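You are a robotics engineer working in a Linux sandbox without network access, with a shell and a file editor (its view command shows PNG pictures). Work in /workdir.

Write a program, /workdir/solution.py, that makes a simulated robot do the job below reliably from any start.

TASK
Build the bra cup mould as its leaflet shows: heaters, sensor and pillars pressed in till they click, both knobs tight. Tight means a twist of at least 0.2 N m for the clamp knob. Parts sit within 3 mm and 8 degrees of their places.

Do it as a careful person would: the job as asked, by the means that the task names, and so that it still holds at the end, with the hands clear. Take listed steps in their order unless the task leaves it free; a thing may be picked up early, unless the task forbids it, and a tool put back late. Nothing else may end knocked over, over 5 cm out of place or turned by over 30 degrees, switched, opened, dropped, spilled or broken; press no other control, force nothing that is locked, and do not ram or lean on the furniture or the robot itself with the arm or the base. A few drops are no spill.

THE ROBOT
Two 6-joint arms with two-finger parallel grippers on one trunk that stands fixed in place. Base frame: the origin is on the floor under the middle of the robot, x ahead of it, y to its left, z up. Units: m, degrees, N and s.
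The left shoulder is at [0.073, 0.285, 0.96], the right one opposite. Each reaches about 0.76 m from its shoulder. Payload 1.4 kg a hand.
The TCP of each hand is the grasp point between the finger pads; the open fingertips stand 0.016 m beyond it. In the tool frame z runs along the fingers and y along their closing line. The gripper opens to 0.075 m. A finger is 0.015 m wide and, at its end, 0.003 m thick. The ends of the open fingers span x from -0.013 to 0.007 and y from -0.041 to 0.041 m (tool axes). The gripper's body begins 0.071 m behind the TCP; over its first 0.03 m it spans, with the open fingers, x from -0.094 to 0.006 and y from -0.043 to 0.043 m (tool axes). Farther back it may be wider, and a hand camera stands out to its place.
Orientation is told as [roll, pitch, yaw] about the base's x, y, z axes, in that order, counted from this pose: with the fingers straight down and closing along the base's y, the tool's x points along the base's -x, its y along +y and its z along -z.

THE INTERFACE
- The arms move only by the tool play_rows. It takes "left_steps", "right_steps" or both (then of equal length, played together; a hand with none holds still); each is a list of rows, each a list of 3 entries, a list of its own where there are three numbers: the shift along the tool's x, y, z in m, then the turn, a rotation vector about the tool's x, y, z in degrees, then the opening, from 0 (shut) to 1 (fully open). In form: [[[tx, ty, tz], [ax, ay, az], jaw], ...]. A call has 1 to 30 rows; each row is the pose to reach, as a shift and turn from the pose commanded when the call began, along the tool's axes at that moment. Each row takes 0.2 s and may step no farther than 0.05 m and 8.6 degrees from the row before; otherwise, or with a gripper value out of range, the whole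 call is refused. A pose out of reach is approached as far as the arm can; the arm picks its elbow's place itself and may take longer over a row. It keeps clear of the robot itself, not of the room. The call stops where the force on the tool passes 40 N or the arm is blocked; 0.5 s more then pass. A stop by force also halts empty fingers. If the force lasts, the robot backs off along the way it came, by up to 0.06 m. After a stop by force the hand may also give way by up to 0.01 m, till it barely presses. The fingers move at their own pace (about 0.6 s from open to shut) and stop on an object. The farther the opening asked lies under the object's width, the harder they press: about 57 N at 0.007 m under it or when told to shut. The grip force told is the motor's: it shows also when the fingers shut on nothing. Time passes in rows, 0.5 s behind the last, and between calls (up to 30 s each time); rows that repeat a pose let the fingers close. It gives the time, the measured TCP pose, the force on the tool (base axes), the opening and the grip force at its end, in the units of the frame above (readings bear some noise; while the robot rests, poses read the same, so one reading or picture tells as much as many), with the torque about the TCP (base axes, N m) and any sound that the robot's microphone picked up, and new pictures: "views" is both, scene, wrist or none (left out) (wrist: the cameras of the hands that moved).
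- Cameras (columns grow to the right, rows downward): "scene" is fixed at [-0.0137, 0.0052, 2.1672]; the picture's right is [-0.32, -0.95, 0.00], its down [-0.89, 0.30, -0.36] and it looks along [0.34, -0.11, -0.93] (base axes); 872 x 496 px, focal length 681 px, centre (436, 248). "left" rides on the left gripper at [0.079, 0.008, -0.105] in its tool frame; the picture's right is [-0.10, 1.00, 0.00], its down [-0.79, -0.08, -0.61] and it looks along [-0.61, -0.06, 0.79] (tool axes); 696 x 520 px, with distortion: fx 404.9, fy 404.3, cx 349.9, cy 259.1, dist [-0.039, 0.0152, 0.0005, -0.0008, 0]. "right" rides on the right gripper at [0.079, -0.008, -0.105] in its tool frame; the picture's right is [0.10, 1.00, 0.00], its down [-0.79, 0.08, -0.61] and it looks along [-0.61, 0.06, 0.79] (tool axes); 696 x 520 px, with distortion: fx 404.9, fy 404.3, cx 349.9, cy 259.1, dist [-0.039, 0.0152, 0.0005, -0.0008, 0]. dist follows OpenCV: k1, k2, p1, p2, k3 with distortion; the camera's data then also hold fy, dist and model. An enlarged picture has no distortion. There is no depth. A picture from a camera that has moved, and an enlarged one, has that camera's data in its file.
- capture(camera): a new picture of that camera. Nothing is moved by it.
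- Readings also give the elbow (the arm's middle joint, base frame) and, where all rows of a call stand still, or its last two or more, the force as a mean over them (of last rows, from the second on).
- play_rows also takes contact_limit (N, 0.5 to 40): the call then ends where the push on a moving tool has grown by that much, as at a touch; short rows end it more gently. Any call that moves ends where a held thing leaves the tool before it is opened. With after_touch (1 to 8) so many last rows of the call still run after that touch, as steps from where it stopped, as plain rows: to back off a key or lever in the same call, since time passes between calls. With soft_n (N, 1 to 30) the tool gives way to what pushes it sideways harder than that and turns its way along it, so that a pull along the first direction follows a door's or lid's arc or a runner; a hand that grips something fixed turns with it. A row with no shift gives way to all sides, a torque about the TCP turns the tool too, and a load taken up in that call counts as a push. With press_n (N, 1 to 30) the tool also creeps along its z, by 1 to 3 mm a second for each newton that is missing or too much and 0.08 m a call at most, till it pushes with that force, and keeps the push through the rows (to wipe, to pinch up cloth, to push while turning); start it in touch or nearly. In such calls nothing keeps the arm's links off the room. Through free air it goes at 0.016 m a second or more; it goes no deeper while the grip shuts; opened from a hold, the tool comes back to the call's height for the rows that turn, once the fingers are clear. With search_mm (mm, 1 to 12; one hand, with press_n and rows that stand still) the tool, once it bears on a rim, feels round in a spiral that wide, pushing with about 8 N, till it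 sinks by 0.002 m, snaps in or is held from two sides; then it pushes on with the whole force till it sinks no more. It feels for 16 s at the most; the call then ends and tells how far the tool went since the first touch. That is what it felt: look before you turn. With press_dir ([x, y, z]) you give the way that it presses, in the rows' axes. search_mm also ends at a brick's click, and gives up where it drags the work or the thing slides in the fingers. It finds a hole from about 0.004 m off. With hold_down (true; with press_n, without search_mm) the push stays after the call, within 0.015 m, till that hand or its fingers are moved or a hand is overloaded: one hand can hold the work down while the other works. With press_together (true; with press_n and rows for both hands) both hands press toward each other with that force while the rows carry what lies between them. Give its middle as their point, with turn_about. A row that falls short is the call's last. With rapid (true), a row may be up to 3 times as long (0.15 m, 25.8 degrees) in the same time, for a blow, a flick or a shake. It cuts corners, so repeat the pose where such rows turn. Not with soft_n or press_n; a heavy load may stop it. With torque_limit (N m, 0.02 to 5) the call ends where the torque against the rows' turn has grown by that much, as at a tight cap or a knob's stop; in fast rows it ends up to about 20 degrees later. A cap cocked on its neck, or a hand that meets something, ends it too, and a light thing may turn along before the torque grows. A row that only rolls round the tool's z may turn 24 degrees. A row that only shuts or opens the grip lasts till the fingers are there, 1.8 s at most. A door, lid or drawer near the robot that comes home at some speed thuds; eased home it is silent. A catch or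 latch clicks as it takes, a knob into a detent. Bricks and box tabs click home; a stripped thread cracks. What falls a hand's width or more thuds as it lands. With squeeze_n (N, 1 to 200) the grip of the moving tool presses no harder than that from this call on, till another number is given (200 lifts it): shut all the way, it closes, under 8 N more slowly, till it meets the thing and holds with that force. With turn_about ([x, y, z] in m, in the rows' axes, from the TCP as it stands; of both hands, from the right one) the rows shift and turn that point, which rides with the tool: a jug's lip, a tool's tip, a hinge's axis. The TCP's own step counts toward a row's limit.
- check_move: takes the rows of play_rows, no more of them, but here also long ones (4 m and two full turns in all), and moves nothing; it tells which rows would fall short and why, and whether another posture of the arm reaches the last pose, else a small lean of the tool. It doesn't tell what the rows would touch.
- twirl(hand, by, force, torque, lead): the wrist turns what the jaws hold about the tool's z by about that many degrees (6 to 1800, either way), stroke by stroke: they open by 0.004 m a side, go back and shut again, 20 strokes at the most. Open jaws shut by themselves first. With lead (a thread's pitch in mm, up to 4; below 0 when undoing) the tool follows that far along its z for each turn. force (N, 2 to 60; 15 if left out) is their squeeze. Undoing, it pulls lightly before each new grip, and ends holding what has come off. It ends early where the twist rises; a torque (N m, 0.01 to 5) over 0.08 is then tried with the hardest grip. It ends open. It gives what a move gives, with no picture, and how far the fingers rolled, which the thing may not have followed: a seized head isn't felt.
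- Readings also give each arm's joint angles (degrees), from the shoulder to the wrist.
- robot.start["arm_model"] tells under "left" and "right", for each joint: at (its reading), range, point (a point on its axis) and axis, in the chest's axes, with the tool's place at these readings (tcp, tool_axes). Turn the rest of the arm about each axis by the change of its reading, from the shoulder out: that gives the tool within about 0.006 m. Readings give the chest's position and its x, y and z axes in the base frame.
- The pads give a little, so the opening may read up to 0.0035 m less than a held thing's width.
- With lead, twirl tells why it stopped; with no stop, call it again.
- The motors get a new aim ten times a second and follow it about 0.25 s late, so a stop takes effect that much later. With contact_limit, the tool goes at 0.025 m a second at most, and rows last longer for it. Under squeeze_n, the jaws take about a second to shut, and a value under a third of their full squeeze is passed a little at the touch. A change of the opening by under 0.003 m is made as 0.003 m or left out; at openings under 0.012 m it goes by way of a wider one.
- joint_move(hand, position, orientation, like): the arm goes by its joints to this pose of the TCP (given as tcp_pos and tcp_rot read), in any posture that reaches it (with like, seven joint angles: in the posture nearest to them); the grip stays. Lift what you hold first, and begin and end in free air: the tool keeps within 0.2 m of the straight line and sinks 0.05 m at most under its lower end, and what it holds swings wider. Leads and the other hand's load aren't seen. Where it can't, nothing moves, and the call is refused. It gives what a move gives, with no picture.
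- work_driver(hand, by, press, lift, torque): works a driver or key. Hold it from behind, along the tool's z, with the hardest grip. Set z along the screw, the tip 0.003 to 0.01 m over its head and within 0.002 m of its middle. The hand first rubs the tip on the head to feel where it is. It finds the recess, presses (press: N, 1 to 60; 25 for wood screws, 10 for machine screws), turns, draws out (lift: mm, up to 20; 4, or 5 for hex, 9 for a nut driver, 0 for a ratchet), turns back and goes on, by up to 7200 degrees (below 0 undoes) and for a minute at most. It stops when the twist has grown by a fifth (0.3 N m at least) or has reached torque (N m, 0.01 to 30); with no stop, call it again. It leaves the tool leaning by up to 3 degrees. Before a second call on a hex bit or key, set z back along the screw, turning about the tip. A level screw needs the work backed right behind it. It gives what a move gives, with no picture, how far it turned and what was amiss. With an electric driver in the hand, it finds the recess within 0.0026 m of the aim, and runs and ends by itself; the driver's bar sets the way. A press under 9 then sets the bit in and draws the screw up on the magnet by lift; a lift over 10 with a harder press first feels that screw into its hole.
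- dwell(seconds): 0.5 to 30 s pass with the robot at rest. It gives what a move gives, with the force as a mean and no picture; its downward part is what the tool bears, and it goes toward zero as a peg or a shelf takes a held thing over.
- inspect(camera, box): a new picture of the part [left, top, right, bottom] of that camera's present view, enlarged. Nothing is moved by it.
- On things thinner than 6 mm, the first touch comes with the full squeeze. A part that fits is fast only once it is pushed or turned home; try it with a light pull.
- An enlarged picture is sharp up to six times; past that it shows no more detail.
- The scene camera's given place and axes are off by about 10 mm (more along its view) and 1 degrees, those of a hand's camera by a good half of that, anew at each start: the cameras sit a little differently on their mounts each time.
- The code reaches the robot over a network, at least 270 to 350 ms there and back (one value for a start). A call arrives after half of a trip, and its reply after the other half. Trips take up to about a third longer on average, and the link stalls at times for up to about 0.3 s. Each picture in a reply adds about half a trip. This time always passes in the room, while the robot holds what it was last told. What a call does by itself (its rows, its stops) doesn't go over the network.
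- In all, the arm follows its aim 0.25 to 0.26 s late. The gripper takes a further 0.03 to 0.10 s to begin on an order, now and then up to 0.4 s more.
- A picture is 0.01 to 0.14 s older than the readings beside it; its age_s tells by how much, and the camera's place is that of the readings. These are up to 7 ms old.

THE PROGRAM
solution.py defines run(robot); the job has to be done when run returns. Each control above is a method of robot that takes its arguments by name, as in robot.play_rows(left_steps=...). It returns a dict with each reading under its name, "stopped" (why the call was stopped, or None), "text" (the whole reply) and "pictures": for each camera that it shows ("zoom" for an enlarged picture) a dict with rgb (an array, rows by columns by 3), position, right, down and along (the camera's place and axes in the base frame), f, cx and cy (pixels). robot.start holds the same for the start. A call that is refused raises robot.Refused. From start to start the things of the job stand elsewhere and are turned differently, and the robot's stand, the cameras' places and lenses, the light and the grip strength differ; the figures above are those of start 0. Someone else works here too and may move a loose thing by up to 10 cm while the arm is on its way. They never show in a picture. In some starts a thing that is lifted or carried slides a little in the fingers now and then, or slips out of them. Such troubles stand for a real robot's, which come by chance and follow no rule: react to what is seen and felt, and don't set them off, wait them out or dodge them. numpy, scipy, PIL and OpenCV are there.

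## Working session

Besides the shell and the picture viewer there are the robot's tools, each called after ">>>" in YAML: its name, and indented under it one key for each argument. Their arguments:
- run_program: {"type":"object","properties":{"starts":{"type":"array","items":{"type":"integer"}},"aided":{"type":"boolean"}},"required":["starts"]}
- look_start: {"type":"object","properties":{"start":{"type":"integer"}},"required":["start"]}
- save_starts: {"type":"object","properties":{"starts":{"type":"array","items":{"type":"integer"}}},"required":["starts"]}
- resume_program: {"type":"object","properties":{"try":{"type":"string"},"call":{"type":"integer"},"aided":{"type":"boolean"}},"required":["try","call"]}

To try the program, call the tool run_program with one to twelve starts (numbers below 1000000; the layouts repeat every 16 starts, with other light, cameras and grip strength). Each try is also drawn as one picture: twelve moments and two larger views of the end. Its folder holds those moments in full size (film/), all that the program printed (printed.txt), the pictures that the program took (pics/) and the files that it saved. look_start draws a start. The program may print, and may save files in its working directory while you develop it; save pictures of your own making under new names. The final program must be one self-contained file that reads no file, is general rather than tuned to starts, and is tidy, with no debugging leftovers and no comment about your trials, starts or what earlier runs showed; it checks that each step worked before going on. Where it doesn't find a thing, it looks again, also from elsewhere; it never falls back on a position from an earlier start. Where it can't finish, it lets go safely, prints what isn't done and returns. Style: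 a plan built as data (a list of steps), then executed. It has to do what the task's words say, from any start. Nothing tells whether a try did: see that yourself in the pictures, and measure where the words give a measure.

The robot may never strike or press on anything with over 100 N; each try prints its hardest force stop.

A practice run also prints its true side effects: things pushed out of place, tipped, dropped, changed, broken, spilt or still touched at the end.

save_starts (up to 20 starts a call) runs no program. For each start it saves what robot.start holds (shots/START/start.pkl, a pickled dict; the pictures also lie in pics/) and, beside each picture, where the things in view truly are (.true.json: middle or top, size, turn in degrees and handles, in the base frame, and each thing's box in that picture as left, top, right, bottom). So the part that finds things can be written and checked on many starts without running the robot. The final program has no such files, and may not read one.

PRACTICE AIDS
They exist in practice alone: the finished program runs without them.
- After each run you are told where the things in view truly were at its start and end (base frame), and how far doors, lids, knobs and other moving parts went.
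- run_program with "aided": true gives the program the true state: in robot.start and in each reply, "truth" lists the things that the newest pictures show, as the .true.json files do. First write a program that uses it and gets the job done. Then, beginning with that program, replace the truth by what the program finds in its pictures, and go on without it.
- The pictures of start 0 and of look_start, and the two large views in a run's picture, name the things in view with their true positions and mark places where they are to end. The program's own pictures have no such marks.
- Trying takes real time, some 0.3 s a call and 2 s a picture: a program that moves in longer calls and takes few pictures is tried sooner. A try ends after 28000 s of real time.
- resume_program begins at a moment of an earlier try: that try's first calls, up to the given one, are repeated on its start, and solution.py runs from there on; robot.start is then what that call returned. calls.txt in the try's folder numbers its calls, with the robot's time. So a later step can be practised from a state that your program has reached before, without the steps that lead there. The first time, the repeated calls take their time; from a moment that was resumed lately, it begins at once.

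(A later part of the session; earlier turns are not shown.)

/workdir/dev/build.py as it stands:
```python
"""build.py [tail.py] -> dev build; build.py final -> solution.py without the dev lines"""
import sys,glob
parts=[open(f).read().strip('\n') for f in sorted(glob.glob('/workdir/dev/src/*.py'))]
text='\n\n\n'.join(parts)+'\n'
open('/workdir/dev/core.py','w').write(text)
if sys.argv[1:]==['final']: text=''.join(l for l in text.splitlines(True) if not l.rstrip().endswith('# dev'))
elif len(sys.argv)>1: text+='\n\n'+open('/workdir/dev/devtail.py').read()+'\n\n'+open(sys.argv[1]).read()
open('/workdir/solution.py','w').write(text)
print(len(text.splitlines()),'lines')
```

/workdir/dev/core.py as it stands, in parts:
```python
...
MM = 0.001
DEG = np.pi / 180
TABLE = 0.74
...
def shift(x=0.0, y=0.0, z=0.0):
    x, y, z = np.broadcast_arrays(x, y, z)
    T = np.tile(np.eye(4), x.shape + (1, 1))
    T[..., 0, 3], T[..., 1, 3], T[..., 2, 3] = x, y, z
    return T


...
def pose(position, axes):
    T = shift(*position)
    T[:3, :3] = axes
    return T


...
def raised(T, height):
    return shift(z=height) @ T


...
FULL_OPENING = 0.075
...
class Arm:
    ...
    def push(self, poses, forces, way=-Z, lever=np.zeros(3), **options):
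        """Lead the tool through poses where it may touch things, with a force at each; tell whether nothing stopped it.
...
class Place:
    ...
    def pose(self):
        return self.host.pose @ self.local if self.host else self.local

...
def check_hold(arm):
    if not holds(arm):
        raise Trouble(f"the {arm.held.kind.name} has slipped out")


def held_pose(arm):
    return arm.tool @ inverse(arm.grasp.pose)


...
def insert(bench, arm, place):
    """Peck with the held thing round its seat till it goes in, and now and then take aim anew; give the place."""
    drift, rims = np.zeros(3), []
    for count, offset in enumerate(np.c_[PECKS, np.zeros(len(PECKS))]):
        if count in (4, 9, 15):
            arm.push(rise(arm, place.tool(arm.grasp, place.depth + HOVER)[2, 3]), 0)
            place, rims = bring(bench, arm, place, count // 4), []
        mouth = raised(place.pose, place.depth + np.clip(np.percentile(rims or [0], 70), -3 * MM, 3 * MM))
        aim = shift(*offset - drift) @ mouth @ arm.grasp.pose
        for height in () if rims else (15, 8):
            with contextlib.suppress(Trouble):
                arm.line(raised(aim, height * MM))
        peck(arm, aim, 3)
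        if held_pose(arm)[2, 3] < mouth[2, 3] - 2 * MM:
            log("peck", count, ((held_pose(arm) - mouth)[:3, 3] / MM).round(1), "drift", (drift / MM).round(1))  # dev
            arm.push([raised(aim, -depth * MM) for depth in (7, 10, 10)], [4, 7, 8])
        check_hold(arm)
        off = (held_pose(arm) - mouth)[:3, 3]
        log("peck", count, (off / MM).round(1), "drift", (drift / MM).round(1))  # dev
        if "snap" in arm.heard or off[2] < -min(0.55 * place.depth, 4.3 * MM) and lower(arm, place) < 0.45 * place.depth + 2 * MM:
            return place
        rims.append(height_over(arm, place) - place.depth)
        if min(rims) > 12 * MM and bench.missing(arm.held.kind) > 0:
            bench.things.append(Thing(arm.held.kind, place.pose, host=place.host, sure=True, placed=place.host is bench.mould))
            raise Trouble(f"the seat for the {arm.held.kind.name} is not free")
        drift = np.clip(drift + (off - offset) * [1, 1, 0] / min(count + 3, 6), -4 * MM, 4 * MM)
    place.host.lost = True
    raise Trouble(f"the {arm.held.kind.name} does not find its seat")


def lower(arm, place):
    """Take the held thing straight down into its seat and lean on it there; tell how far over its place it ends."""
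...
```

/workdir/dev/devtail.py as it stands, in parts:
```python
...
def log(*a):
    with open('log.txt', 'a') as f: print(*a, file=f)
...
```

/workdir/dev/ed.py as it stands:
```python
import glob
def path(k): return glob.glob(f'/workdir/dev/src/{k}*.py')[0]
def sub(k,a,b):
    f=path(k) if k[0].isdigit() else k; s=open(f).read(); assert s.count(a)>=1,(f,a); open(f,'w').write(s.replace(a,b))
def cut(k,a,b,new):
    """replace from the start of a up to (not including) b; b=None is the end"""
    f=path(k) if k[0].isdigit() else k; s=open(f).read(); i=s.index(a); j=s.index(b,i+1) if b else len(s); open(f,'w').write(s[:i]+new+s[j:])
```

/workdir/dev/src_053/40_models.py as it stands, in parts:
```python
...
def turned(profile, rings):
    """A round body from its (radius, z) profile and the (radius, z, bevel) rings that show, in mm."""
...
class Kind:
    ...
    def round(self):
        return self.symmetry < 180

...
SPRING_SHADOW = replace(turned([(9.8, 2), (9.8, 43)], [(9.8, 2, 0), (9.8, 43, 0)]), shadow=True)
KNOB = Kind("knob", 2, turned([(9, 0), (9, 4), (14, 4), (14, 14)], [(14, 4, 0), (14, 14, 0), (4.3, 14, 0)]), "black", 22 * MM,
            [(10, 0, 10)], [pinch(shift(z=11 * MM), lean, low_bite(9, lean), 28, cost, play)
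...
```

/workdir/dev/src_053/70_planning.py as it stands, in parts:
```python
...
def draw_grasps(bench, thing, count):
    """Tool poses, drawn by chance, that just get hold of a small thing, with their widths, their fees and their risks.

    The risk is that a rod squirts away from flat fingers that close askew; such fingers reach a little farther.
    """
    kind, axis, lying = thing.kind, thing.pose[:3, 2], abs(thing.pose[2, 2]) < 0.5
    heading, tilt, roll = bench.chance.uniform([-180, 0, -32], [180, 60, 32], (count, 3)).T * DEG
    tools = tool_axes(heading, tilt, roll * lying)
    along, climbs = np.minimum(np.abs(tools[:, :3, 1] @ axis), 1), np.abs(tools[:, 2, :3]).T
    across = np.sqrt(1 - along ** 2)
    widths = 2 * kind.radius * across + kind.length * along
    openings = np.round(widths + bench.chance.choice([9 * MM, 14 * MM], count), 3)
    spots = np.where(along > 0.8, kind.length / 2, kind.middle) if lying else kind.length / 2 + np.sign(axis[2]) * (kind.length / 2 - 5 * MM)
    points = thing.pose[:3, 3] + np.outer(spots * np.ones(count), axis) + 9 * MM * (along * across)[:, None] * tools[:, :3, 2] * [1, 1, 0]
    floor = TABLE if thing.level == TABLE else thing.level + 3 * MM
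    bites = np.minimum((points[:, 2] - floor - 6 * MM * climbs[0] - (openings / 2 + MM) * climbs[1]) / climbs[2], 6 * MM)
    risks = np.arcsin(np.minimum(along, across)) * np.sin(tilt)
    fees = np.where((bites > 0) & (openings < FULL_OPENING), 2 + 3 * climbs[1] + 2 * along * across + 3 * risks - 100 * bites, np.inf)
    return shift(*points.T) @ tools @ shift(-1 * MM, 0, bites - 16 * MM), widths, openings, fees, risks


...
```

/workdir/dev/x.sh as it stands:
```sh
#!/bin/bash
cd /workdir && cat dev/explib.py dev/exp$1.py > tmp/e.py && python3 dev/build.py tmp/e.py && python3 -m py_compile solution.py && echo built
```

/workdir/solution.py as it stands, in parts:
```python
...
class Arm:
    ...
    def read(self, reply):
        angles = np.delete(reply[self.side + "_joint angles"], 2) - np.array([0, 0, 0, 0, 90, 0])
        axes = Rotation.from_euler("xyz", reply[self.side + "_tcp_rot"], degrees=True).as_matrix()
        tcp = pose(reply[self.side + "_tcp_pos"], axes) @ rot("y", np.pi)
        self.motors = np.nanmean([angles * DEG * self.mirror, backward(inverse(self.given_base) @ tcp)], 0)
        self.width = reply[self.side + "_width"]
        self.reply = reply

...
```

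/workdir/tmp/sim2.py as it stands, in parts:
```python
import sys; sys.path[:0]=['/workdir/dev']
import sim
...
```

```bash
cd /workdir; cat dev/src/90_plan.py dev/src/00_head.py; cat dev/src/82_room.py
```

```text
# ------------------------------------------------------------------ the job


def get_ready(bench):
    """Find the plate, and by it learn each arm's errors and where the leaflet and the table stand."""
    for arm in bench.arms[::-1]:
        arm.resync()
        bench.fold(arm)
    if not bench.mould:
        bench.find_plate(bench.arms[0])
    bench.find_leaflet([picture for arm in bench.arms for picture in bench.calibrate(arm)])


def candidates(bench, kind):
    """The parts of a kind that may be taken next: one that is on the plate, the pillars outside the rack, or else all.

    A missing one is looked for.
    """
    if not bench.loose(kind):
        bench.search(kind, bench.mould.middle)
    things = sorted(bench.loose(kind), key=lambda thing: thing.host is not bench.mould)
    if not things:
        raise Trouble(f"no {kind.name} is in sight")
    astray = [thing for thing in things if np.all(np.abs(apply(inverse(bench.mould.pose), thing.middle[None])[0, :2]) < [0.08, 0.138])]
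    return astray[:1] or [thing for thing in things if kind is PILLAR and not thing.host] or things


def seat_choices(bench, things):
    """The seats of the mould that are left for one of these things: the farthest alone, then all."""
    with bench.supposing(things):
        seats = bench.seats(bench.mould, things[0].kind)
    seats.sort(key=lambda seat: -np.linalg.norm((seat.pose - bench.arms[0].base)[:2, 3]))
    return [seats[:1], seats][:len(seats)]


def shows_seated(bench, thing, picture):
    """Whether a picture shows a part in its seat."""
    with bench.supposing([thing]):
        seat = inverse(bench.mould.pose) @ thing.pose
        bench.place_host(bench.mould, picture, thing.solids)
    thing.pose, kind, others = bench.mould.pose @ seat, thing.kind, bench.solids([thing])
    if kind is SPRING:
        log("sits", "spring", colour_share([picture], kind, thing.pose, others))  # dev
        return colour_share([picture], kind, thing.pose, others) > 0.4
    twists = freedom([1, 1, 4], [1, 1, 0.1]) if kind.small else freedom([2, 2, 3], [3, 3, 1])
    fit = fit_thing([picture], kind, thing.pose, twists, 5 * MM, others)
    off = (fit.pose - thing.pose)[:3, :] @ [0, 0, kind.length / 2, 1]
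    tilt = angle_between(fit.pose[:3, 2], thing.pose[:3, 2])
    log("sits", kind.name, round(fit.support, 2), fit.count, (off / MM).round(1), round(tilt / DEG, 1))  # dev
    return (fit.support > 0.5 and fit.count > 12 and np.linalg.norm(off[:2]) < 3 * MM and off[2] < (13 if kind in SNAPS else 7 if kind.small else 3) * MM
            and tilt < (2 if kind is FRAME else 5) * DEG)


def sits_well(bench, thing):
    """Look whether a part sits in its seat: from where the hand is, then from elsewhere."""
    arm = bench.nearest_arm(thing.middle)
    for attempt in range(4):
        near = not attempt and not bench.folded(arm) and thing.kind is not FRAME
        picture = bench.look(arm) if near else bench.view(arm, thing, 0.14 + thing.kind.size + 0.03 * attempt, attempt / 2)
        if shows_seated(bench, thing, picture):
            return True
    return False


def turn_round(bench, pillar):
    """Take out a pillar that may be upside down, and lay it on the table with its other end counted as its foot."""
    pillar.placed = False
    move(bench, [pillar], lambda: [[place for place in free_places(bench, pillar) if not place.host]])
    pillar.pose = pillar.pose @ END_FOR_END


def fit_part(bench, kind, count):
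    """Fit parts of a kind to the mould till so many are done."""
    while bench.fitted(kind) < count:
        thing = next((thing for thing in bench.loose(kind) if thing.placed), None)
        if not thing:
            things = candidates(bench, kind)
            thing = move(bench, things, lambda: seat_choices(bench, things))
        if thing.done:
            continue
        if not sits_well(bench, thing):
            thing.lost = True
            raise Trouble(f"the {kind.name} is not in its seat")
        thing.done = press_home(bench, thing) if kind in SNAPS else tighten(bench, thing) if kind is KNOB else True
        if not thing.done:
            thing.placed = kind is KNOB or bench.chance.random() < 0.6
            if kind is PILLAR and thing.merit:
                turn_round(bench, thing)
            raise Trouble(f"the {kind.name} is not home")
    if count == kind.count:
        bench.things = [thing for thing in bench.things if thing not in bench.loose(kind)]


def free_hands(bench):
    """Leave both hands empty and clear of the work."""
    for arm in bench.arms:
        if holds(arm):
            set_down(bench, arm)
        elif arm.held:
            arm.held.pose, arm.held.lost, arm.held = raised(held_pose(arm), TABLE - held_pose(arm)[2, 3]), True, None
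        withdraw(bench, arm)


def recover(bench):
    """After a trouble, free the hands and look for what has gone astray."""
    free_hands(bench)
    for thing in [thing for thing in bench.things if thing.lost]:
        if thing.kind not in PARTS:
            bench.locate(thing)
            continue
        bench.things.remove(thing)
        known = list(bench.things)
        bench.search(thing.kind, thing.middle)
        for found in set(bench.loose(PILLAR)) - set(known):
            found.pose = likelier_way_round(found.pose, thing.pose)
    bench.troubled = False


def fold_arms(bench):
    for arm in bench.arms:
        bench.fold(arm)


PATIENCE = 6000  # the time after which a step is not tried again, in s


@dataclass
class Step:
    name: str
    action: callable
    arguments: tuple = ()
    tries: int = 15
    vital: bool = True


PLAN = [Step("find the plate", get_ready, tries=3),
        Step("find the parts", Bench.survey, tries=3),
        Step("fetch the parts that lie out of the way", fetch_strays, tries=8, vital=False),
        *(Step(f"fit {kind.name} {number} of {kind.count}", fit_part, (kind, number))
          for kind in PARTS for number in range(1, kind.count + 1)),
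        Step("take the hands clear", fold_arms)]


def attempt(bench, step):
    """Do a step, and try again after a trouble; tell whether it was done."""
    for number in range(step.tries):
        bench.setbacks = number
        if number and bench.time > PATIENCE:
            break
        try:
            if bench.troubled:
                recover(bench)
            step.action(bench, *step.arguments)
            return True
        except Exception as trouble:
            bench.troubled = True
            print(f"{step.name}: {trouble}")
            note_trouble(bench, step, trouble)  # dev
    return not step.vital


def run(robot):
    bench = Bench(robot)
    for number, step in enumerate(PLAN):
        if not attempt(bench, step):
            for ending in (free_hands, free_hands, fold_arms):
                    ending(bench)
            print("Not done:", ", ".join(step.name for step in PLAN[number:]))
            return
    print("The mould is built.")
"""Builds the bra cup mould of the leaflet with two soft arms.

The world frame is the robot's base frame, levelled on the mould's plate. All lengths are in
metres and all angles in radians. Poses are 4 x 4 matrices, or stacks of them.
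"""
import contextlib
import itertools
from dataclasses import dataclass, field, replace
from functools import cached_property, lru_cache

import cv2
import numpy as np
from scipy.optimize import least_squares
from scipy.spatial import cKDTree
from scipy.spatial.transform import Rotation

MM = 0.001
DEG = np.pi / 180
TABLE = 0.74
X, Y, Z = np.eye(3)


class Trouble(Exception):
    """A step did not work as meant."""
# ------------------------------------------------------------------ making room


def move(bench, things, choices, keep_off=NO_ZONE, depth=0):
    """Take one of the things to a goal, by way of stops and making room where needed; give that thing.

    choices gives lists of goals, the best list first.
    """
    for _ in range(12):
        leg = next(filter(None, (plan_carry(bench, things, goals) for goals in choices())), None)
        if leg is None and depth < 3:
            leg = make_room(bench, things, choices, keep_off, depth)
        elif leg is None:
            break
        if leg:
            things = [leg.thing]
            if carry(bench, leg):
                return leg.thing
    raise Trouble(f"the {things[0].kind.name} does not get to its place")


def move_aside(bench, thing, keep_off=NO_ZONE, depth=0):
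    move(bench, [thing], lambda: [free_places(bench, thing, keep_off)], keep_off, depth)


def goes_with(other, thing):
    """Whether another thing can't be taken away from a thing, since that sits in it or lies on it."""
    return other in (thing, thing.host) or other.kind is RACK and other.solids.distance(thing.middle - 0.012 * Z) < 0


def make_room(bench, things, choices, keep_off, depth):
    """Shift one thing that bars the way, a small one rather than a large one; where none does, give the leg."""
    parts = [thing for thing in bench.things if thing.kind in PARTS and not (thing.placed or thing.done)]
    small, racks = [part for part in parts if part.kind.small], bench.loose(RACK)
    for movable in (small, small + racks, parts + racks):
        legs = []
        for thing in things:
            with bench.supposing([other for other in movable if not goes_with(other, thing)]):
                legs.append(plan_carry(bench, [thing], choices()[-1]))
        leg = cheapest(legs)
        if leg:
            break
    else:
        doubted = things[bench.setbacks % len(things)]
        doubted.lost = not doubted.host
        raise Trouble(f"no grasp takes a {things[0].kind.name} to its place")
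    zones, others = list(leg.zones()), [other for other in movable if not goes_with(other, leg.thing)]
    keep_off = np.vstack([keep_off, *zones])
    for zone in zones:
        gaps = {other: zone_gaps(other.solids, zone).min() for other in others}
        log("room", leg.thing.kind.name, {o.kind.name + str(k): round(g / MM) for k, (o, g) in enumerate(gaps.items()) if g < 6 * MM})  # dev
        if any(gaps.get(rack, 1.0) < 2 * MM for rack in racks):
            return shift_rack(bench, racks[0], zone, keep_off, depth)
        if min(gaps.values(), default=1.0) < 2 * MM:
            return move_aside(bench, min(gaps, key=gaps.get), keep_off, depth + 1)
    return leg


def dragged(T, point, way):
    """The pose in which the rack ends when a point of it is led along a way."""
    for step in [way / 8] * 8:
        lever = (point - T[:3, 3]) * [1, 1, 0]
        T = shift(*point + step) @ rot("z", np.cross(lever, step)[2] / (0.07 ** 2 + lever @ lever)) @ shift(*-point) @ T
        point = point + step
    return T


def shift_rack(bench, rack, zone, keep_off, depth):
    """Drag the rack out of a zone by one of its pillars, or else by a hole, so little that it stays at its place."""
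    small = [thing for thing in bench.things if thing.kind.small and not thing.host]
    fixed, hull = bench.solids([rack, *bench.guests(rack), *small]), skin(RACK.shape.solids, 0.012)
    least = min(fixed.distance(apply(rack.pose, hull)).min(), 4 * MM)
    pillars = [guest for guest in bench.guests(rack) if guest.kind is PILLAR]
    options = []
    for handle in pillars or bench.seats(rack, HEATER) + bench.seats(rack, PILLAR):
        for heading, length in itertools.product(np.arange(0, 360, 30) * DEG, (0.02, 0.032, 0.045, 0.06, 0.075)):
            way = length * np.array([np.cos(heading), np.sin(heading), 0])
            T = dragged(rack.pose, handle.pose[:3, 3], way)
            off, sweep = difference(T, bench.rack_home), apply(between(rack.pose, T, 3), hull).reshape(-1, 3)
            if np.linalg.norm(off[:2]) < 0.038 and abs(off[5]) < 20 * DEG and fixed.distance(sweep).min() >= least:
                gap = min(zone_gaps(RACK.shape.solids.at(T), zone).min(), 0.015)
                swept = [thing for thing in small if thing.solids.distance(sweep).min()
                         < min(6 * MM, thing.solids.distance(apply(rack.pose, hull)).min() - MM)]
                options.append((gap - 0.003 * len(swept) - 0.05 * length, gap, handle, way, swept, sweep))
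    for _, gap, handle, way, swept, sweep in sorted(options, key=lambda option: -option[0])[:12]:
        hold = plan_pull(bench, handle, way) if pillars else plan_touch(bench, rack, raised(handle.pose, handle.depth), way)
        if hold and gap > zone_gaps(rack.solids, zone).min() + MM:
            log("drag", (way / MM).round(), "gap", round(gap / MM, 1), "swept", len(swept))  # dev
            for thing in swept:
                move_aside(bench, thing, np.r_[keep_off, np.c_[sweep, np.zeros(len(sweep))]], depth + 1)
            (drag_by_pillar if pillars else drag_by_hole)(bench, rack, hold, way)
            return bench.locate(rack)
    raise Trouble("the rack can not be shifted out of the way")


def plan_pull(bench, pillar, way):
    """A leg that takes hold of a pillar in the rack, if a hand has room to lead it along a way."""
    with bench.supposing(set(bench.guests(pillar.host)) - {pillar}):
        arrives = plan_leg(bench, pillar, [Place(shift(*way) @ pillar.pose)])
    return arrives and plan_leg(bench, pillar, [Place(pillar.pose)])


def drag(bench, arm, rack, way, force):
    """Lead a hand that has hold of the rack along a way with a force, and reckon where the rack has got to."""
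    rack.lost, tool = True, arm.tool
    arm.push(between(tool, shift(*way) @ tool, int(np.linalg.norm(way) / 0.004)), np.linalg.norm(force), unit(force))
    log("dragged", ((arm.tool - tool)[:3, 3] / MM).round())  # dev
    bench.set_pose(rack, dragged(rack.pose, tool[:3, 3], (arm.tool - tool)[:3, 3] * [1, 1, 0]))


def drag_by_pillar(bench, rack, leg, way):
    leg = approach(bench, leg)
    seize(leg)
    try:
        drag(bench, leg.arm, rack, way, 3 * unit(way))
    finally:
        release(leg.arm, Place(inverse(rack.pose) @ leg.thing.pose, host=rack))


def drag_by_hole(bench, rack, touch, way):
    arm = touch[0]
    peck(arm, hover(bench, rack, *touch), 4)
    drag(bench, arm, rack, way, 2 * unit(way) - 5 * Z)
    arm.relax()
    arm.line(raised(arm.tool, 27 * MM))


def fetch_strays(bench):
    """Fetch the parts that no hand would get at any more once their turn has come."""
    built = []
    for kind in PARTS:
        built += [Thing(kind, seat.pose) for seat in bench.seats(bench.mould, kind)]
        for thing in bench.loose(kind) if kind.small else ():
            with bench.supposing([other for other in bench.things if other.kind.small and other is not thing and not other.done], built):
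                easy = (thing.host or any(np.isfinite(room_costs(bench, arm, thing, grasp, thing.pose @ kind.spins @ grasp.pose, 0.0, 5 * MM).min())
                                          for arm in bench.arms for grasp in kind.grasps) or len(makeshift_grasps(bench, thing)) > 10)
            if not easy:
                log("stray", kind.name, (thing.middle / MM).round())  # dev
                move_aside(bench, thing)
```

```bash
cd /workdir; cat > tmp/e54.py <<'E'
import sys; sys.path.insert(0,'/workdir/dev')
from ed import *
sub('40','turned([(9, 0), (9, 4), (14, 4), (14, 14)], [(14, 4, 0), (14, 14, 0), (4.3, 14, 0)])','turned([(9, 0), (9, 4), (13.5, 4), (13.5, 14)], [(13.5, 4, 0), (13.5, 14, 0), (4.3, 14, 0)])')
cut('80','        if held_pose(arm)[2, 3] < mouth[2, 3] - 2 * MM:','        rims.append(','''        sunk = mouth[2, 3] - held_pose(arm)[2, 3]
        if sunk > 2 * MM:
            log("peck", count, ((held_pose(arm) - mouth)[:3, 3] / MM).round(1), "drift", (drift / MM).round(1))  # dev
            arm.push([raised(aim, -depth * MM) for depth in (7, 10, 10)], [4, 7, 8])
        check_hold(arm)
        off = (held_pose(arm) - mouth)[:3, 3]
        log("peck", count, (off / MM).round(1), "drift", (drift / MM).round(1))  # dev
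        if "snap" in arm.heard or max(sunk, -off[2]) > min(0.55 * place.depth, 4.3 * MM) and lower(arm, place) < 0.45 * place.depth + 2 * MM:
            return place
''')
cut('70','    points = thing.pose[:3, 3] + np.outer(spots','    return shift(*points.T)','''    skewed, lengthwise = along * across, np.minimum(2 * along, 1) * np.sin(tilt)
    ahead = 9 * MM * skewed + bench.chance.uniform(0, 8 * MM, count) * np.clip(4 * along - 3, 0, 1)
    points = thing.pose[:3, 3] + np.outer(spots * np.ones(count), axis) + ahead[:, None] * tools[:, :3, 2] * [1, 1, 0]
    floor = TABLE if thing.level == TABLE else thing.level + 3 * MM
    bites = np.minimum((points[:, 2] - floor - 6 * MM * climbs[0] - (openings / 2 + MM) * climbs[1]) / climbs[2], 6 * MM)
    overlaps = np.minimum(bites + (ahead - 9 * MM * skewed) * np.sin(tilt) ** 2, 6 * MM)
    risks = np.arcsin(np.minimum(along, across)) * np.sin(tilt) + 30 * DEG * np.maximum(0, 1 - overlaps / (5 * MM)) * lengthwise
    fees = np.where((bites > 0) & (openings < FULL_OPENING), 2 + 3 * climbs[1] + 2 * skewed + 3 * risks - 100 * overlaps, np.inf)
''')
E
python3 tmp/e54.py; sed -n 140,175p dev/src/40_models.py; cat tmp/sim2.py; sed -n 70,100p dev/src/70_planning.py
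```

```text
               for at in holes]
STUD = turned([(4, 0), (4, 65), (3, 66)], [(4, 66, 1)])
PLATE = Kind("plate", 1, slab(80, 138, (-21, 0), PLATE_HOLES).plus(STUD, (62 * MM, 0, 0)).plus(STUD, (-62 * MM, 0, 0)), "", 0.16,
             [(21, 0, 0)], symmetry=360)
HEATER = Kind("heater", 4, headed(5, 8), "white", 14 * MM,
              [(8, 90, 27), (10, 180, 27)], rod_grasps(8, 29, 6, 27), patch=("brass", 3, 3, 15))
SENSOR = Kind("sensor", 1, headed(3, 6.5), "yellow", 12 * MM,
              [(6.5, 90, 27), (10, 180, 27)], rod_grasps(6.5, 29, 6, 27), patch=("yellow", 4, 19, 35))
PILLAR = Kind("pillar", 4, turned([(4, 0), (6, 2), (6, 83), (4, 85)], [(6, 0, -2), (6, 83, 0), (4, 85, 0)]), "", 12 * MM,
              [(6, 90, 42.5), (42.5, 0, 42.5)], rod_grasps(6, 66, 13, 58), mass=0.07, lean=4)
END_FOR_END = shift(z=PILLAR.length) @ rot("x", np.pi)  # a pillar looks the same this way round, but clicks by its foot only
SPRING = Kind("spring", 4, turned([(10, 0), (10, 46)], [(10, 0, 0), (10, 46, 0), (6.6, 46, 0)]), "blue", 18 * MM,
              [(23, 0, 23), (10, 90, 23)], rod_grasps(10, 35, 9, 30), squeeze=25, patch=("blue", 8, 3, 44), lean=12)
SPRING_SHADOW = replace(turned([(9.8, 2), (9.8, 43)], [(9.8, 2, 0), (9.8, 43, 0)]), shadow=True)
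KNOB = Kind("knob", 2, turned([(9, 0), (9, 4), (13.5, 4), (13.5, 14)], [(13.5, 4, 0), (13.5, 14, 0), (4.3, 14, 0)]), "black", 22 * MM,
            [(10, 0, 10)], [pinch(shift(z=11 * MM), lean, low_bite(9, lean), 28, cost, play)
                           for play, cost in ((16, 0.0), (9, 0.4)) for lean in (-20, -10, 0, 10, 20, 30, 36, 40, 42, 44, 47, 53)],
            patch=("dark", 9, 6, 12), lean=4)
DIE = Kind("die", 2, turned([(14.7, 0), (14.7, 11), (26, 14.5), (41, 27.5), (49.5, 41), (52, 56)], [(52, 56, 0), (46.8, 56, 0)]), "steel", 0.07,
           [(30, 0, 28), (40, 0, 28), (31, 22, 28), (30, 43, 28)],
           [pinch(shift(0, side * 48 * MM, 48 * MM) @ rot("x", -side * 10 * DEG), lean, 10, 7, max(0, -1 - lean / 10), 20)
            for side in (-1, 1) for lean in range(-40, 51, 10)], mass=0.2, lean=20)
FRAME_HOLES = [(*at, radius) for holes, radius in ((PILLAR_HOLES, 6.5), (STUDS, 4.9), (DIE_HOLES, 48.4)) for at in holes]
FRAME = Kind("frame", 1, slab(80, 138, (0, 6), FRAME_HOLES, 0).plus(slab(23, 7.5, (6, 28)), (0, 0, 0)), "red", 0.16,
             [(6, 0, 6), (18, 0, 6)],
             [pinch(shift(z=19 * MM) @ rot("z", turn * DEG), lean, low_bite(10, lean), width, cost)
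              for turn, width, cost in ((0, 15, 0.0), (90, 46, 0.3)) for lean in range(-30, 51, 10)], mass=0.4, symmetry=180, lean=4)
RACK_PILLARS = [(35, y) for y in (100, 50, 0, -50)]
RACK_HOLES = {HEATER: [(-35, y) for y in (100, 50, 0, -50)], SENSOR: [(0, -100)], PILLAR: RACK_PILLARS}
RACK = Kind("rack", 1, slab(60, 125, (-22, 0), [(*at, 6.15) for at in RACK_HOLES[HEATER]] + [(0, -100, 4.1)]), "wood", 0.12,
            [(22, 0, 0)], symmetry=360)
DIE_RACK = Kind("die rack", 1, slab(41, 120, (-22, 0), [(0, -70, 16.5), (0, 70, 16.5)]), "wood", 0.07,
                [(22, 0, 0)], symmetry=360)
# Seats in a host: their places, the height of the part's lowest tip there and how deep it goes, in mm.
SEATS = {(PLATE, HEATER): (HEATER_HOLES, -17, 17), (PLATE, SENSOR): (SENSOR_HOLES, -17, 17),
         (PLATE, PILLAR): (PILLAR_HOLES, -16, 16), (PLATE, DIE): (DIE_HOLES, -10, 10),
import sys; sys.path[:0]=['/workdir/dev']
import sim
from sim import *
_c=S.carry
def fc(B,leg):
    t=leg.thing
    if not leg.grasp.firm:
        tool=t.pose@leg.spin@leg.grasp.pose
        OUT.append(f'<sk{np.arcsin(min(1,abs(tool[:3,1]@t.pose[:3,2])))/DEG:.0f} t{np.arccos(-tool[2,2])/DEG:.0f} ro{np.arcsin(tool[2,1])/DEG:.0f}>')
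    return _c(B,leg)
S.carry=fc; sim.ROUTES=False
for f in sys.argv[1:]:
  for seed in (0,1):
    OUT.clear()
    if f.isdigit(): B=bench_of(int(f))
    else: B=undump(f)
    B.chance=np.random.default_rng(seed); B.name=0; t0=time.time(); ok=True
    for step in PLAN[2:]:
        if not S.attempt(B,replace(step,tries=4)): ok=False; break
    import re
    print(f,ok,f'{time.time()-t0:.0f}s',re.sub(r'\b(pi|di|sp)[rl]>P ','',' '.join(OUT)+' '),flush=True)
    if f.isdigit(): break
    tilt = np.arccos(np.clip(-tools[..., 2, 2], -1, 1))
    corners = np.c_[arm.given_mount[:3, 3], (0, 0.008, 0.012), (0, -0.008, 0.012), (-0.093, 0.02, -0.051), (-0.093, -0.02, -0.051)]
    hopeful = ((tilt < 63 * DEG) & (tools[..., 2, 3] + np.min(tools[..., 2, :3] @ corners, -1) > TABLE)
               & (np.linalg.norm(tools[..., :2, 3] - arm.base[:2, 3], axis=-1) < 0.76))
    depths = np.broadcast_to(depths, costs.shape)[hopeful]
    room = arm.room(arm.solve(stations(tools[hopeful], depths))).min(0)
    flat_view = np.maximum(0, (tools[hopeful] @ arm.mount)[:, 2, 2] + 0.5)
    costs[hopeful] = np.where(room > least, np.exp(-room / (8 * DEG)) + np.where(depths > 0, 1.0, 0.3)
                              * ((tilt[hopeful] / (45 * DEG)) ** 2 + flat_view), np.inf)
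    return costs


def room_costs(bench, arm, thing, grasp, tools, depth, margin=1.5 * MM):
    """What it costs to work with the tool at these poses among all that stands there."""
    costs = reach_costs(arm, tools, depth, (3 if margin else 0.5) * DEG)
    balls = hand_balls(arm, grasp.opening)
    costs[np.min(tools[:, 2, :3] @ balls[:, :3].T - balls[:, 3], 1) + tools[:, 2, 3] < TABLE - 2.7 * MM + margin] = np.inf
    hopeful = np.flatnonzero(np.isfinite(costs))
    if len(hopeful):
        tools = tools[hopeful]
        poses = np.r_[stations(tools, depth), [tools @ shift(z=-0.025), raised(tools, depth / 2 + 0.008)]]
        gaps = clearance(arm, arm.solve(poses.reshape(-1, 4, 4)), bench.obstacles(arm, [thing]), balls).reshape(len(poses), -1).min(0)
        costs[hopeful] += np.where(gaps > margin - 0.7 * MM, 2.5 * np.exp(-np.maximum(gaps, 0) / (3.5 * MM)), np.inf)
    return costs


def draw_grasps(bench, thing, count):
    """Tool poses, drawn by chance, that just get hold of a small thing, with their widths, their fees and their risks.

    The risk is that a rod squirts away from flat fingers that close askew; such fingers reach a little farther.
    """
```

```bash
cd /workdir; cat > tmp/e55.py <<'E'
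import sys; sys.path.insert(0,'/workdir/dev')
from ed import *
cut('70','    skewed, lengthwise =','    return shift(*points.T)','''    lengthwise = np.minimum(2 * along, 1)
    ahead = bench.chance.uniform(0, 8 * MM, count) * lengthwise
    points = thing.pose[:3, 3] + np.outer(spots * np.ones(count), axis) + ahead[:, None] * tools[:, :3, 2] * [1, 1, 0]
    floor = TABLE if thing.level == TABLE else thing.level + 3 * MM
    bites = np.minimum((points[:, 2] - floor - 6 * MM * climbs[0] - (openings / 2 + MM) * climbs[1]) / climbs[2], 6 * MM)
    overlaps = np.minimum(bites + ahead * np.sin(tilt) ** 2, 6 * MM)
    risks = (np.arcsin(np.minimum(along, across)) + 30 * DEG * lengthwise * np.maximum(0, 1 - overlaps / (5 * MM))) * np.sin(tilt)
    fees = np.where((bites > 0) & (openings < FULL_OPENING), 2 + 3 * climbs[1] + 2 * along * across + 3 * risks - 100 * overlaps, np.inf)
''')
sub('70','''    The risk is that a rod squirts away from flat fingers that close askew; such fingers reach a little farther.''','''    The risk is that a rod squirts away from flat fingers that close askew, or that barely overlap its ends.''')
E
python3 tmp/e55.py; dev/x.sh 20; nproc
(for a in 0 3 12 15 runs/053_start112/cp296.pkl runs/052_start48/cp130.pkl; do timeout 200 python3 tmp/sim2.py $a > tmp/s2_$(basename $a).txt 2>&1 & done; wait); cat tmp/s2_*.txt
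```

```text
2999 lines
built
2
0 True 151s DRAG[-28.  16.] pir>t(9) <sk28 t51 ro3> heR>t(10) DRAG[-28. -16.] pir>r her>t <sk85 t51 ro5> heR>t(7) <sk87 t44 ro-2> seR>t(7) her>P her>p her>P her>P(7) <sk89 t23 ro-1> heR>t her>P(6) ser>t ser>P frr>P knr>P [20] knr>P [20] 
12 True 113s DRAG[-45.   0.] <sk84 t53 ro-2> heR>t(6) her>t her>P(6) her>t her>P(6) her>t her>P her>t her>P(6) ser>t ser>P frl>P knr>P [20] knr>P [20] 
15 True 121s <sk39 t2 ro-0> seR>t(7) her>t hel>P her>t her>P(6) <sk85 t19 ro-0> heR>t hel>P <sk89 t25 ro-1> heR>t her>P ser>t ser>P frl>P knr>P [20] knr>P [20] 
3 True 133s knr>t DRAG[-32.   0.] <sk74 t54 ro6> heR>t(7) her>t her>P(6) hel>p(11) her>P her>t hel>P <sk89 t34 ro0> heR>t her>P ser>t ser>P frl>P knr>P [20] knr>P [20] 
runs/052_start48/cp130.pkl True 139s DRAG[-45.   0.] <sk86 t50 ro4> heR>t(7) DRAG[-17.  10.] pir>t(9) <sk32 t50 ro3> heR>t(10) her>P her>t her>P(6) her>P(7) <sk89 t34 ro1> heR>t her>P(6) <sk79 t44 ro2> seR>t(12) ser>P knr>t frl>t frr>P knr>P [20] knr>P [20] 
runs/052_start48/cp130.pkl True 43s DRAG[-32.   0.] <sk84 t54 ro4> heR>t(7) pir>t(9) <sk32 t51 ro3> heR>t(10) <sk78 t43 ro-1> seR>t(7) her>P her>r(11) her>P her>t her>P(6) <sk88 t30 ro-0> heR>t(12) her>P(6) ser>t ser>P knr>t frl>t frr>P knr>P [20] knr>P [20] 
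runs/053_start112/cp296.pkl True 30s <sk87 t44 ro-3> seR>t(13) ser>P frr>P(6) knr>P [20] knr>P [20] 
runs/053_start112/cp296.pkl True 25s <sk75 t45 ro-1> seR>t(14) ser>P frr>P(6) knr>P [20] knr>P [20] 
```

```bash
cd /workdir; for d in runs/053_*; do [ -d $d ] && echo $d $(tail -1 $d/calls.txt | cut -c1-60); done; python3 dev/build.py final; python3 -m py_compile solution.py && echo ok; grep -n "log(\|note_\|mm(\|# dev\|open(\|pickle\|truth" solution.py; python3 -m pyflakes solution.py 2>&1 | head; grep -n "# dev" dev/src/*.py | grep -v "log(" 
```

```text
runs/053_start102 1801 5223.1 s capture
runs/053_start103 807 2240.7 s play_rows
runs/053_start104 850 2351.1 s play_rows
runs/053_start105 836 2190.7 s play_rows
runs/053_start106 809 2206.1 s play_rows
runs/053_start108 920 2435.6 s play_rows
runs/053_start110 1331 3149.2 s play_rows
runs/053_start111 893 2389.8 s play_rows
runs/053_start112 401 1103.2 s capture
runs/053_start113 824 2163.3 s play_rows
runs/053_start114 837 2211.7 s play_rows
runs/053_start115 775 2039.3 s play_rows
2815 lines
ok
197:        return cv2.GaussianBlur(np.log(self.rgb.astype(np.float32) + 25), (0, 0), 0.8)
473:    alike = np.abs(np.log(sizes[:, None] / 2 / pattern[:, 2])) < 0.35
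1652:            self.note_table(picture, arm, (shown > 0) & ~hidden)
1655:    def note_table(self, picture, arm, shown):
python3.13: No module named pyflakes
dev/src/60_bench.py:151:        keep(picture, f"p{arm.robot.n}")  # dev
dev/src/60_bench.py:165:        keep(picture, f"p{arm.robot.n}")  # dev
dev/src/80_handling.py:156:    note_aim(bench, arm, place)  # dev
dev/src/90_plan.py:158:            note_trouble(bench, step, trouble)  # dev
```

```bash
cd /workdir; python3 - <<'E'
import sys; sys.path.insert(0,'/workdir/dev')
from ed import *
sub('90','PATIENCE = 6000','PATIENCE = 4500')
E
python3 dev/build.py final; cat > tmp/lint.py <<'E'
import ast,builtins,symtable,re,collections
src=open('/workdir/solution.py').read()
top=symtable.symtable(src,'s','exec')
defined={s.get_name() for s in top.get_symbols() if s.is_assigned() or s.is_imported() or s.is_namespace()}|set(dir(builtins))
def walk(t):
    for s in t.get_symbols():
        if s.is_global() and s.is_referenced() and s.get_name() not in defined: print('undefined',s.get_name(),t.get_name())
        if t.get_type()=='function' and s.is_local() and not s.is_referenced() and not s.is_parameter() and s.get_name()!='_' and not any(s.get_name() in [x.get_name() for x in c.get_symbols()] for c in t.get_children()): print('unused local',s.get_name(),t.get_name())
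    for c in t.get_children(): walk(c)
walk(top)
words=collections.Counter(re.findall(r'\w+',src))
for n in ast.walk(ast.parse(src)):
    if isinstance(n,(ast.FunctionDef,ast.ClassDef)) and words[n.name]==1 and not n.name.startswith('__'): print('unused def',n.name)
for n in defined-set(dir(builtins)):
    if words[n]==1: print('unused top',n)
E
python3 tmp/lint.py; cp -r dev/src dev/src_054; cp solution.py dev/final_054.py
```

```text
2815 lines
unused local twist between
unused local xy edge_ways
unused local strength edge_ways
unused local x plus
unused local y plus
unused local z plus
unused local pixels match_holes
unused local play rod_grasps
unused local cost rod_grasps
unused local radius overhead
unused local elbow clearance
unused local pitch clearance
unused local along joint_path
unused local ups route
unused local downs route
unused local path back_off
unused local others view
unused local others locate
unused local height seats
unused local depth seats
unused local taken seats
unused local walls within_reach
unused local balls zones
unused local name genexpr
unused local hosts plan_carry
unused local drop set_down
```

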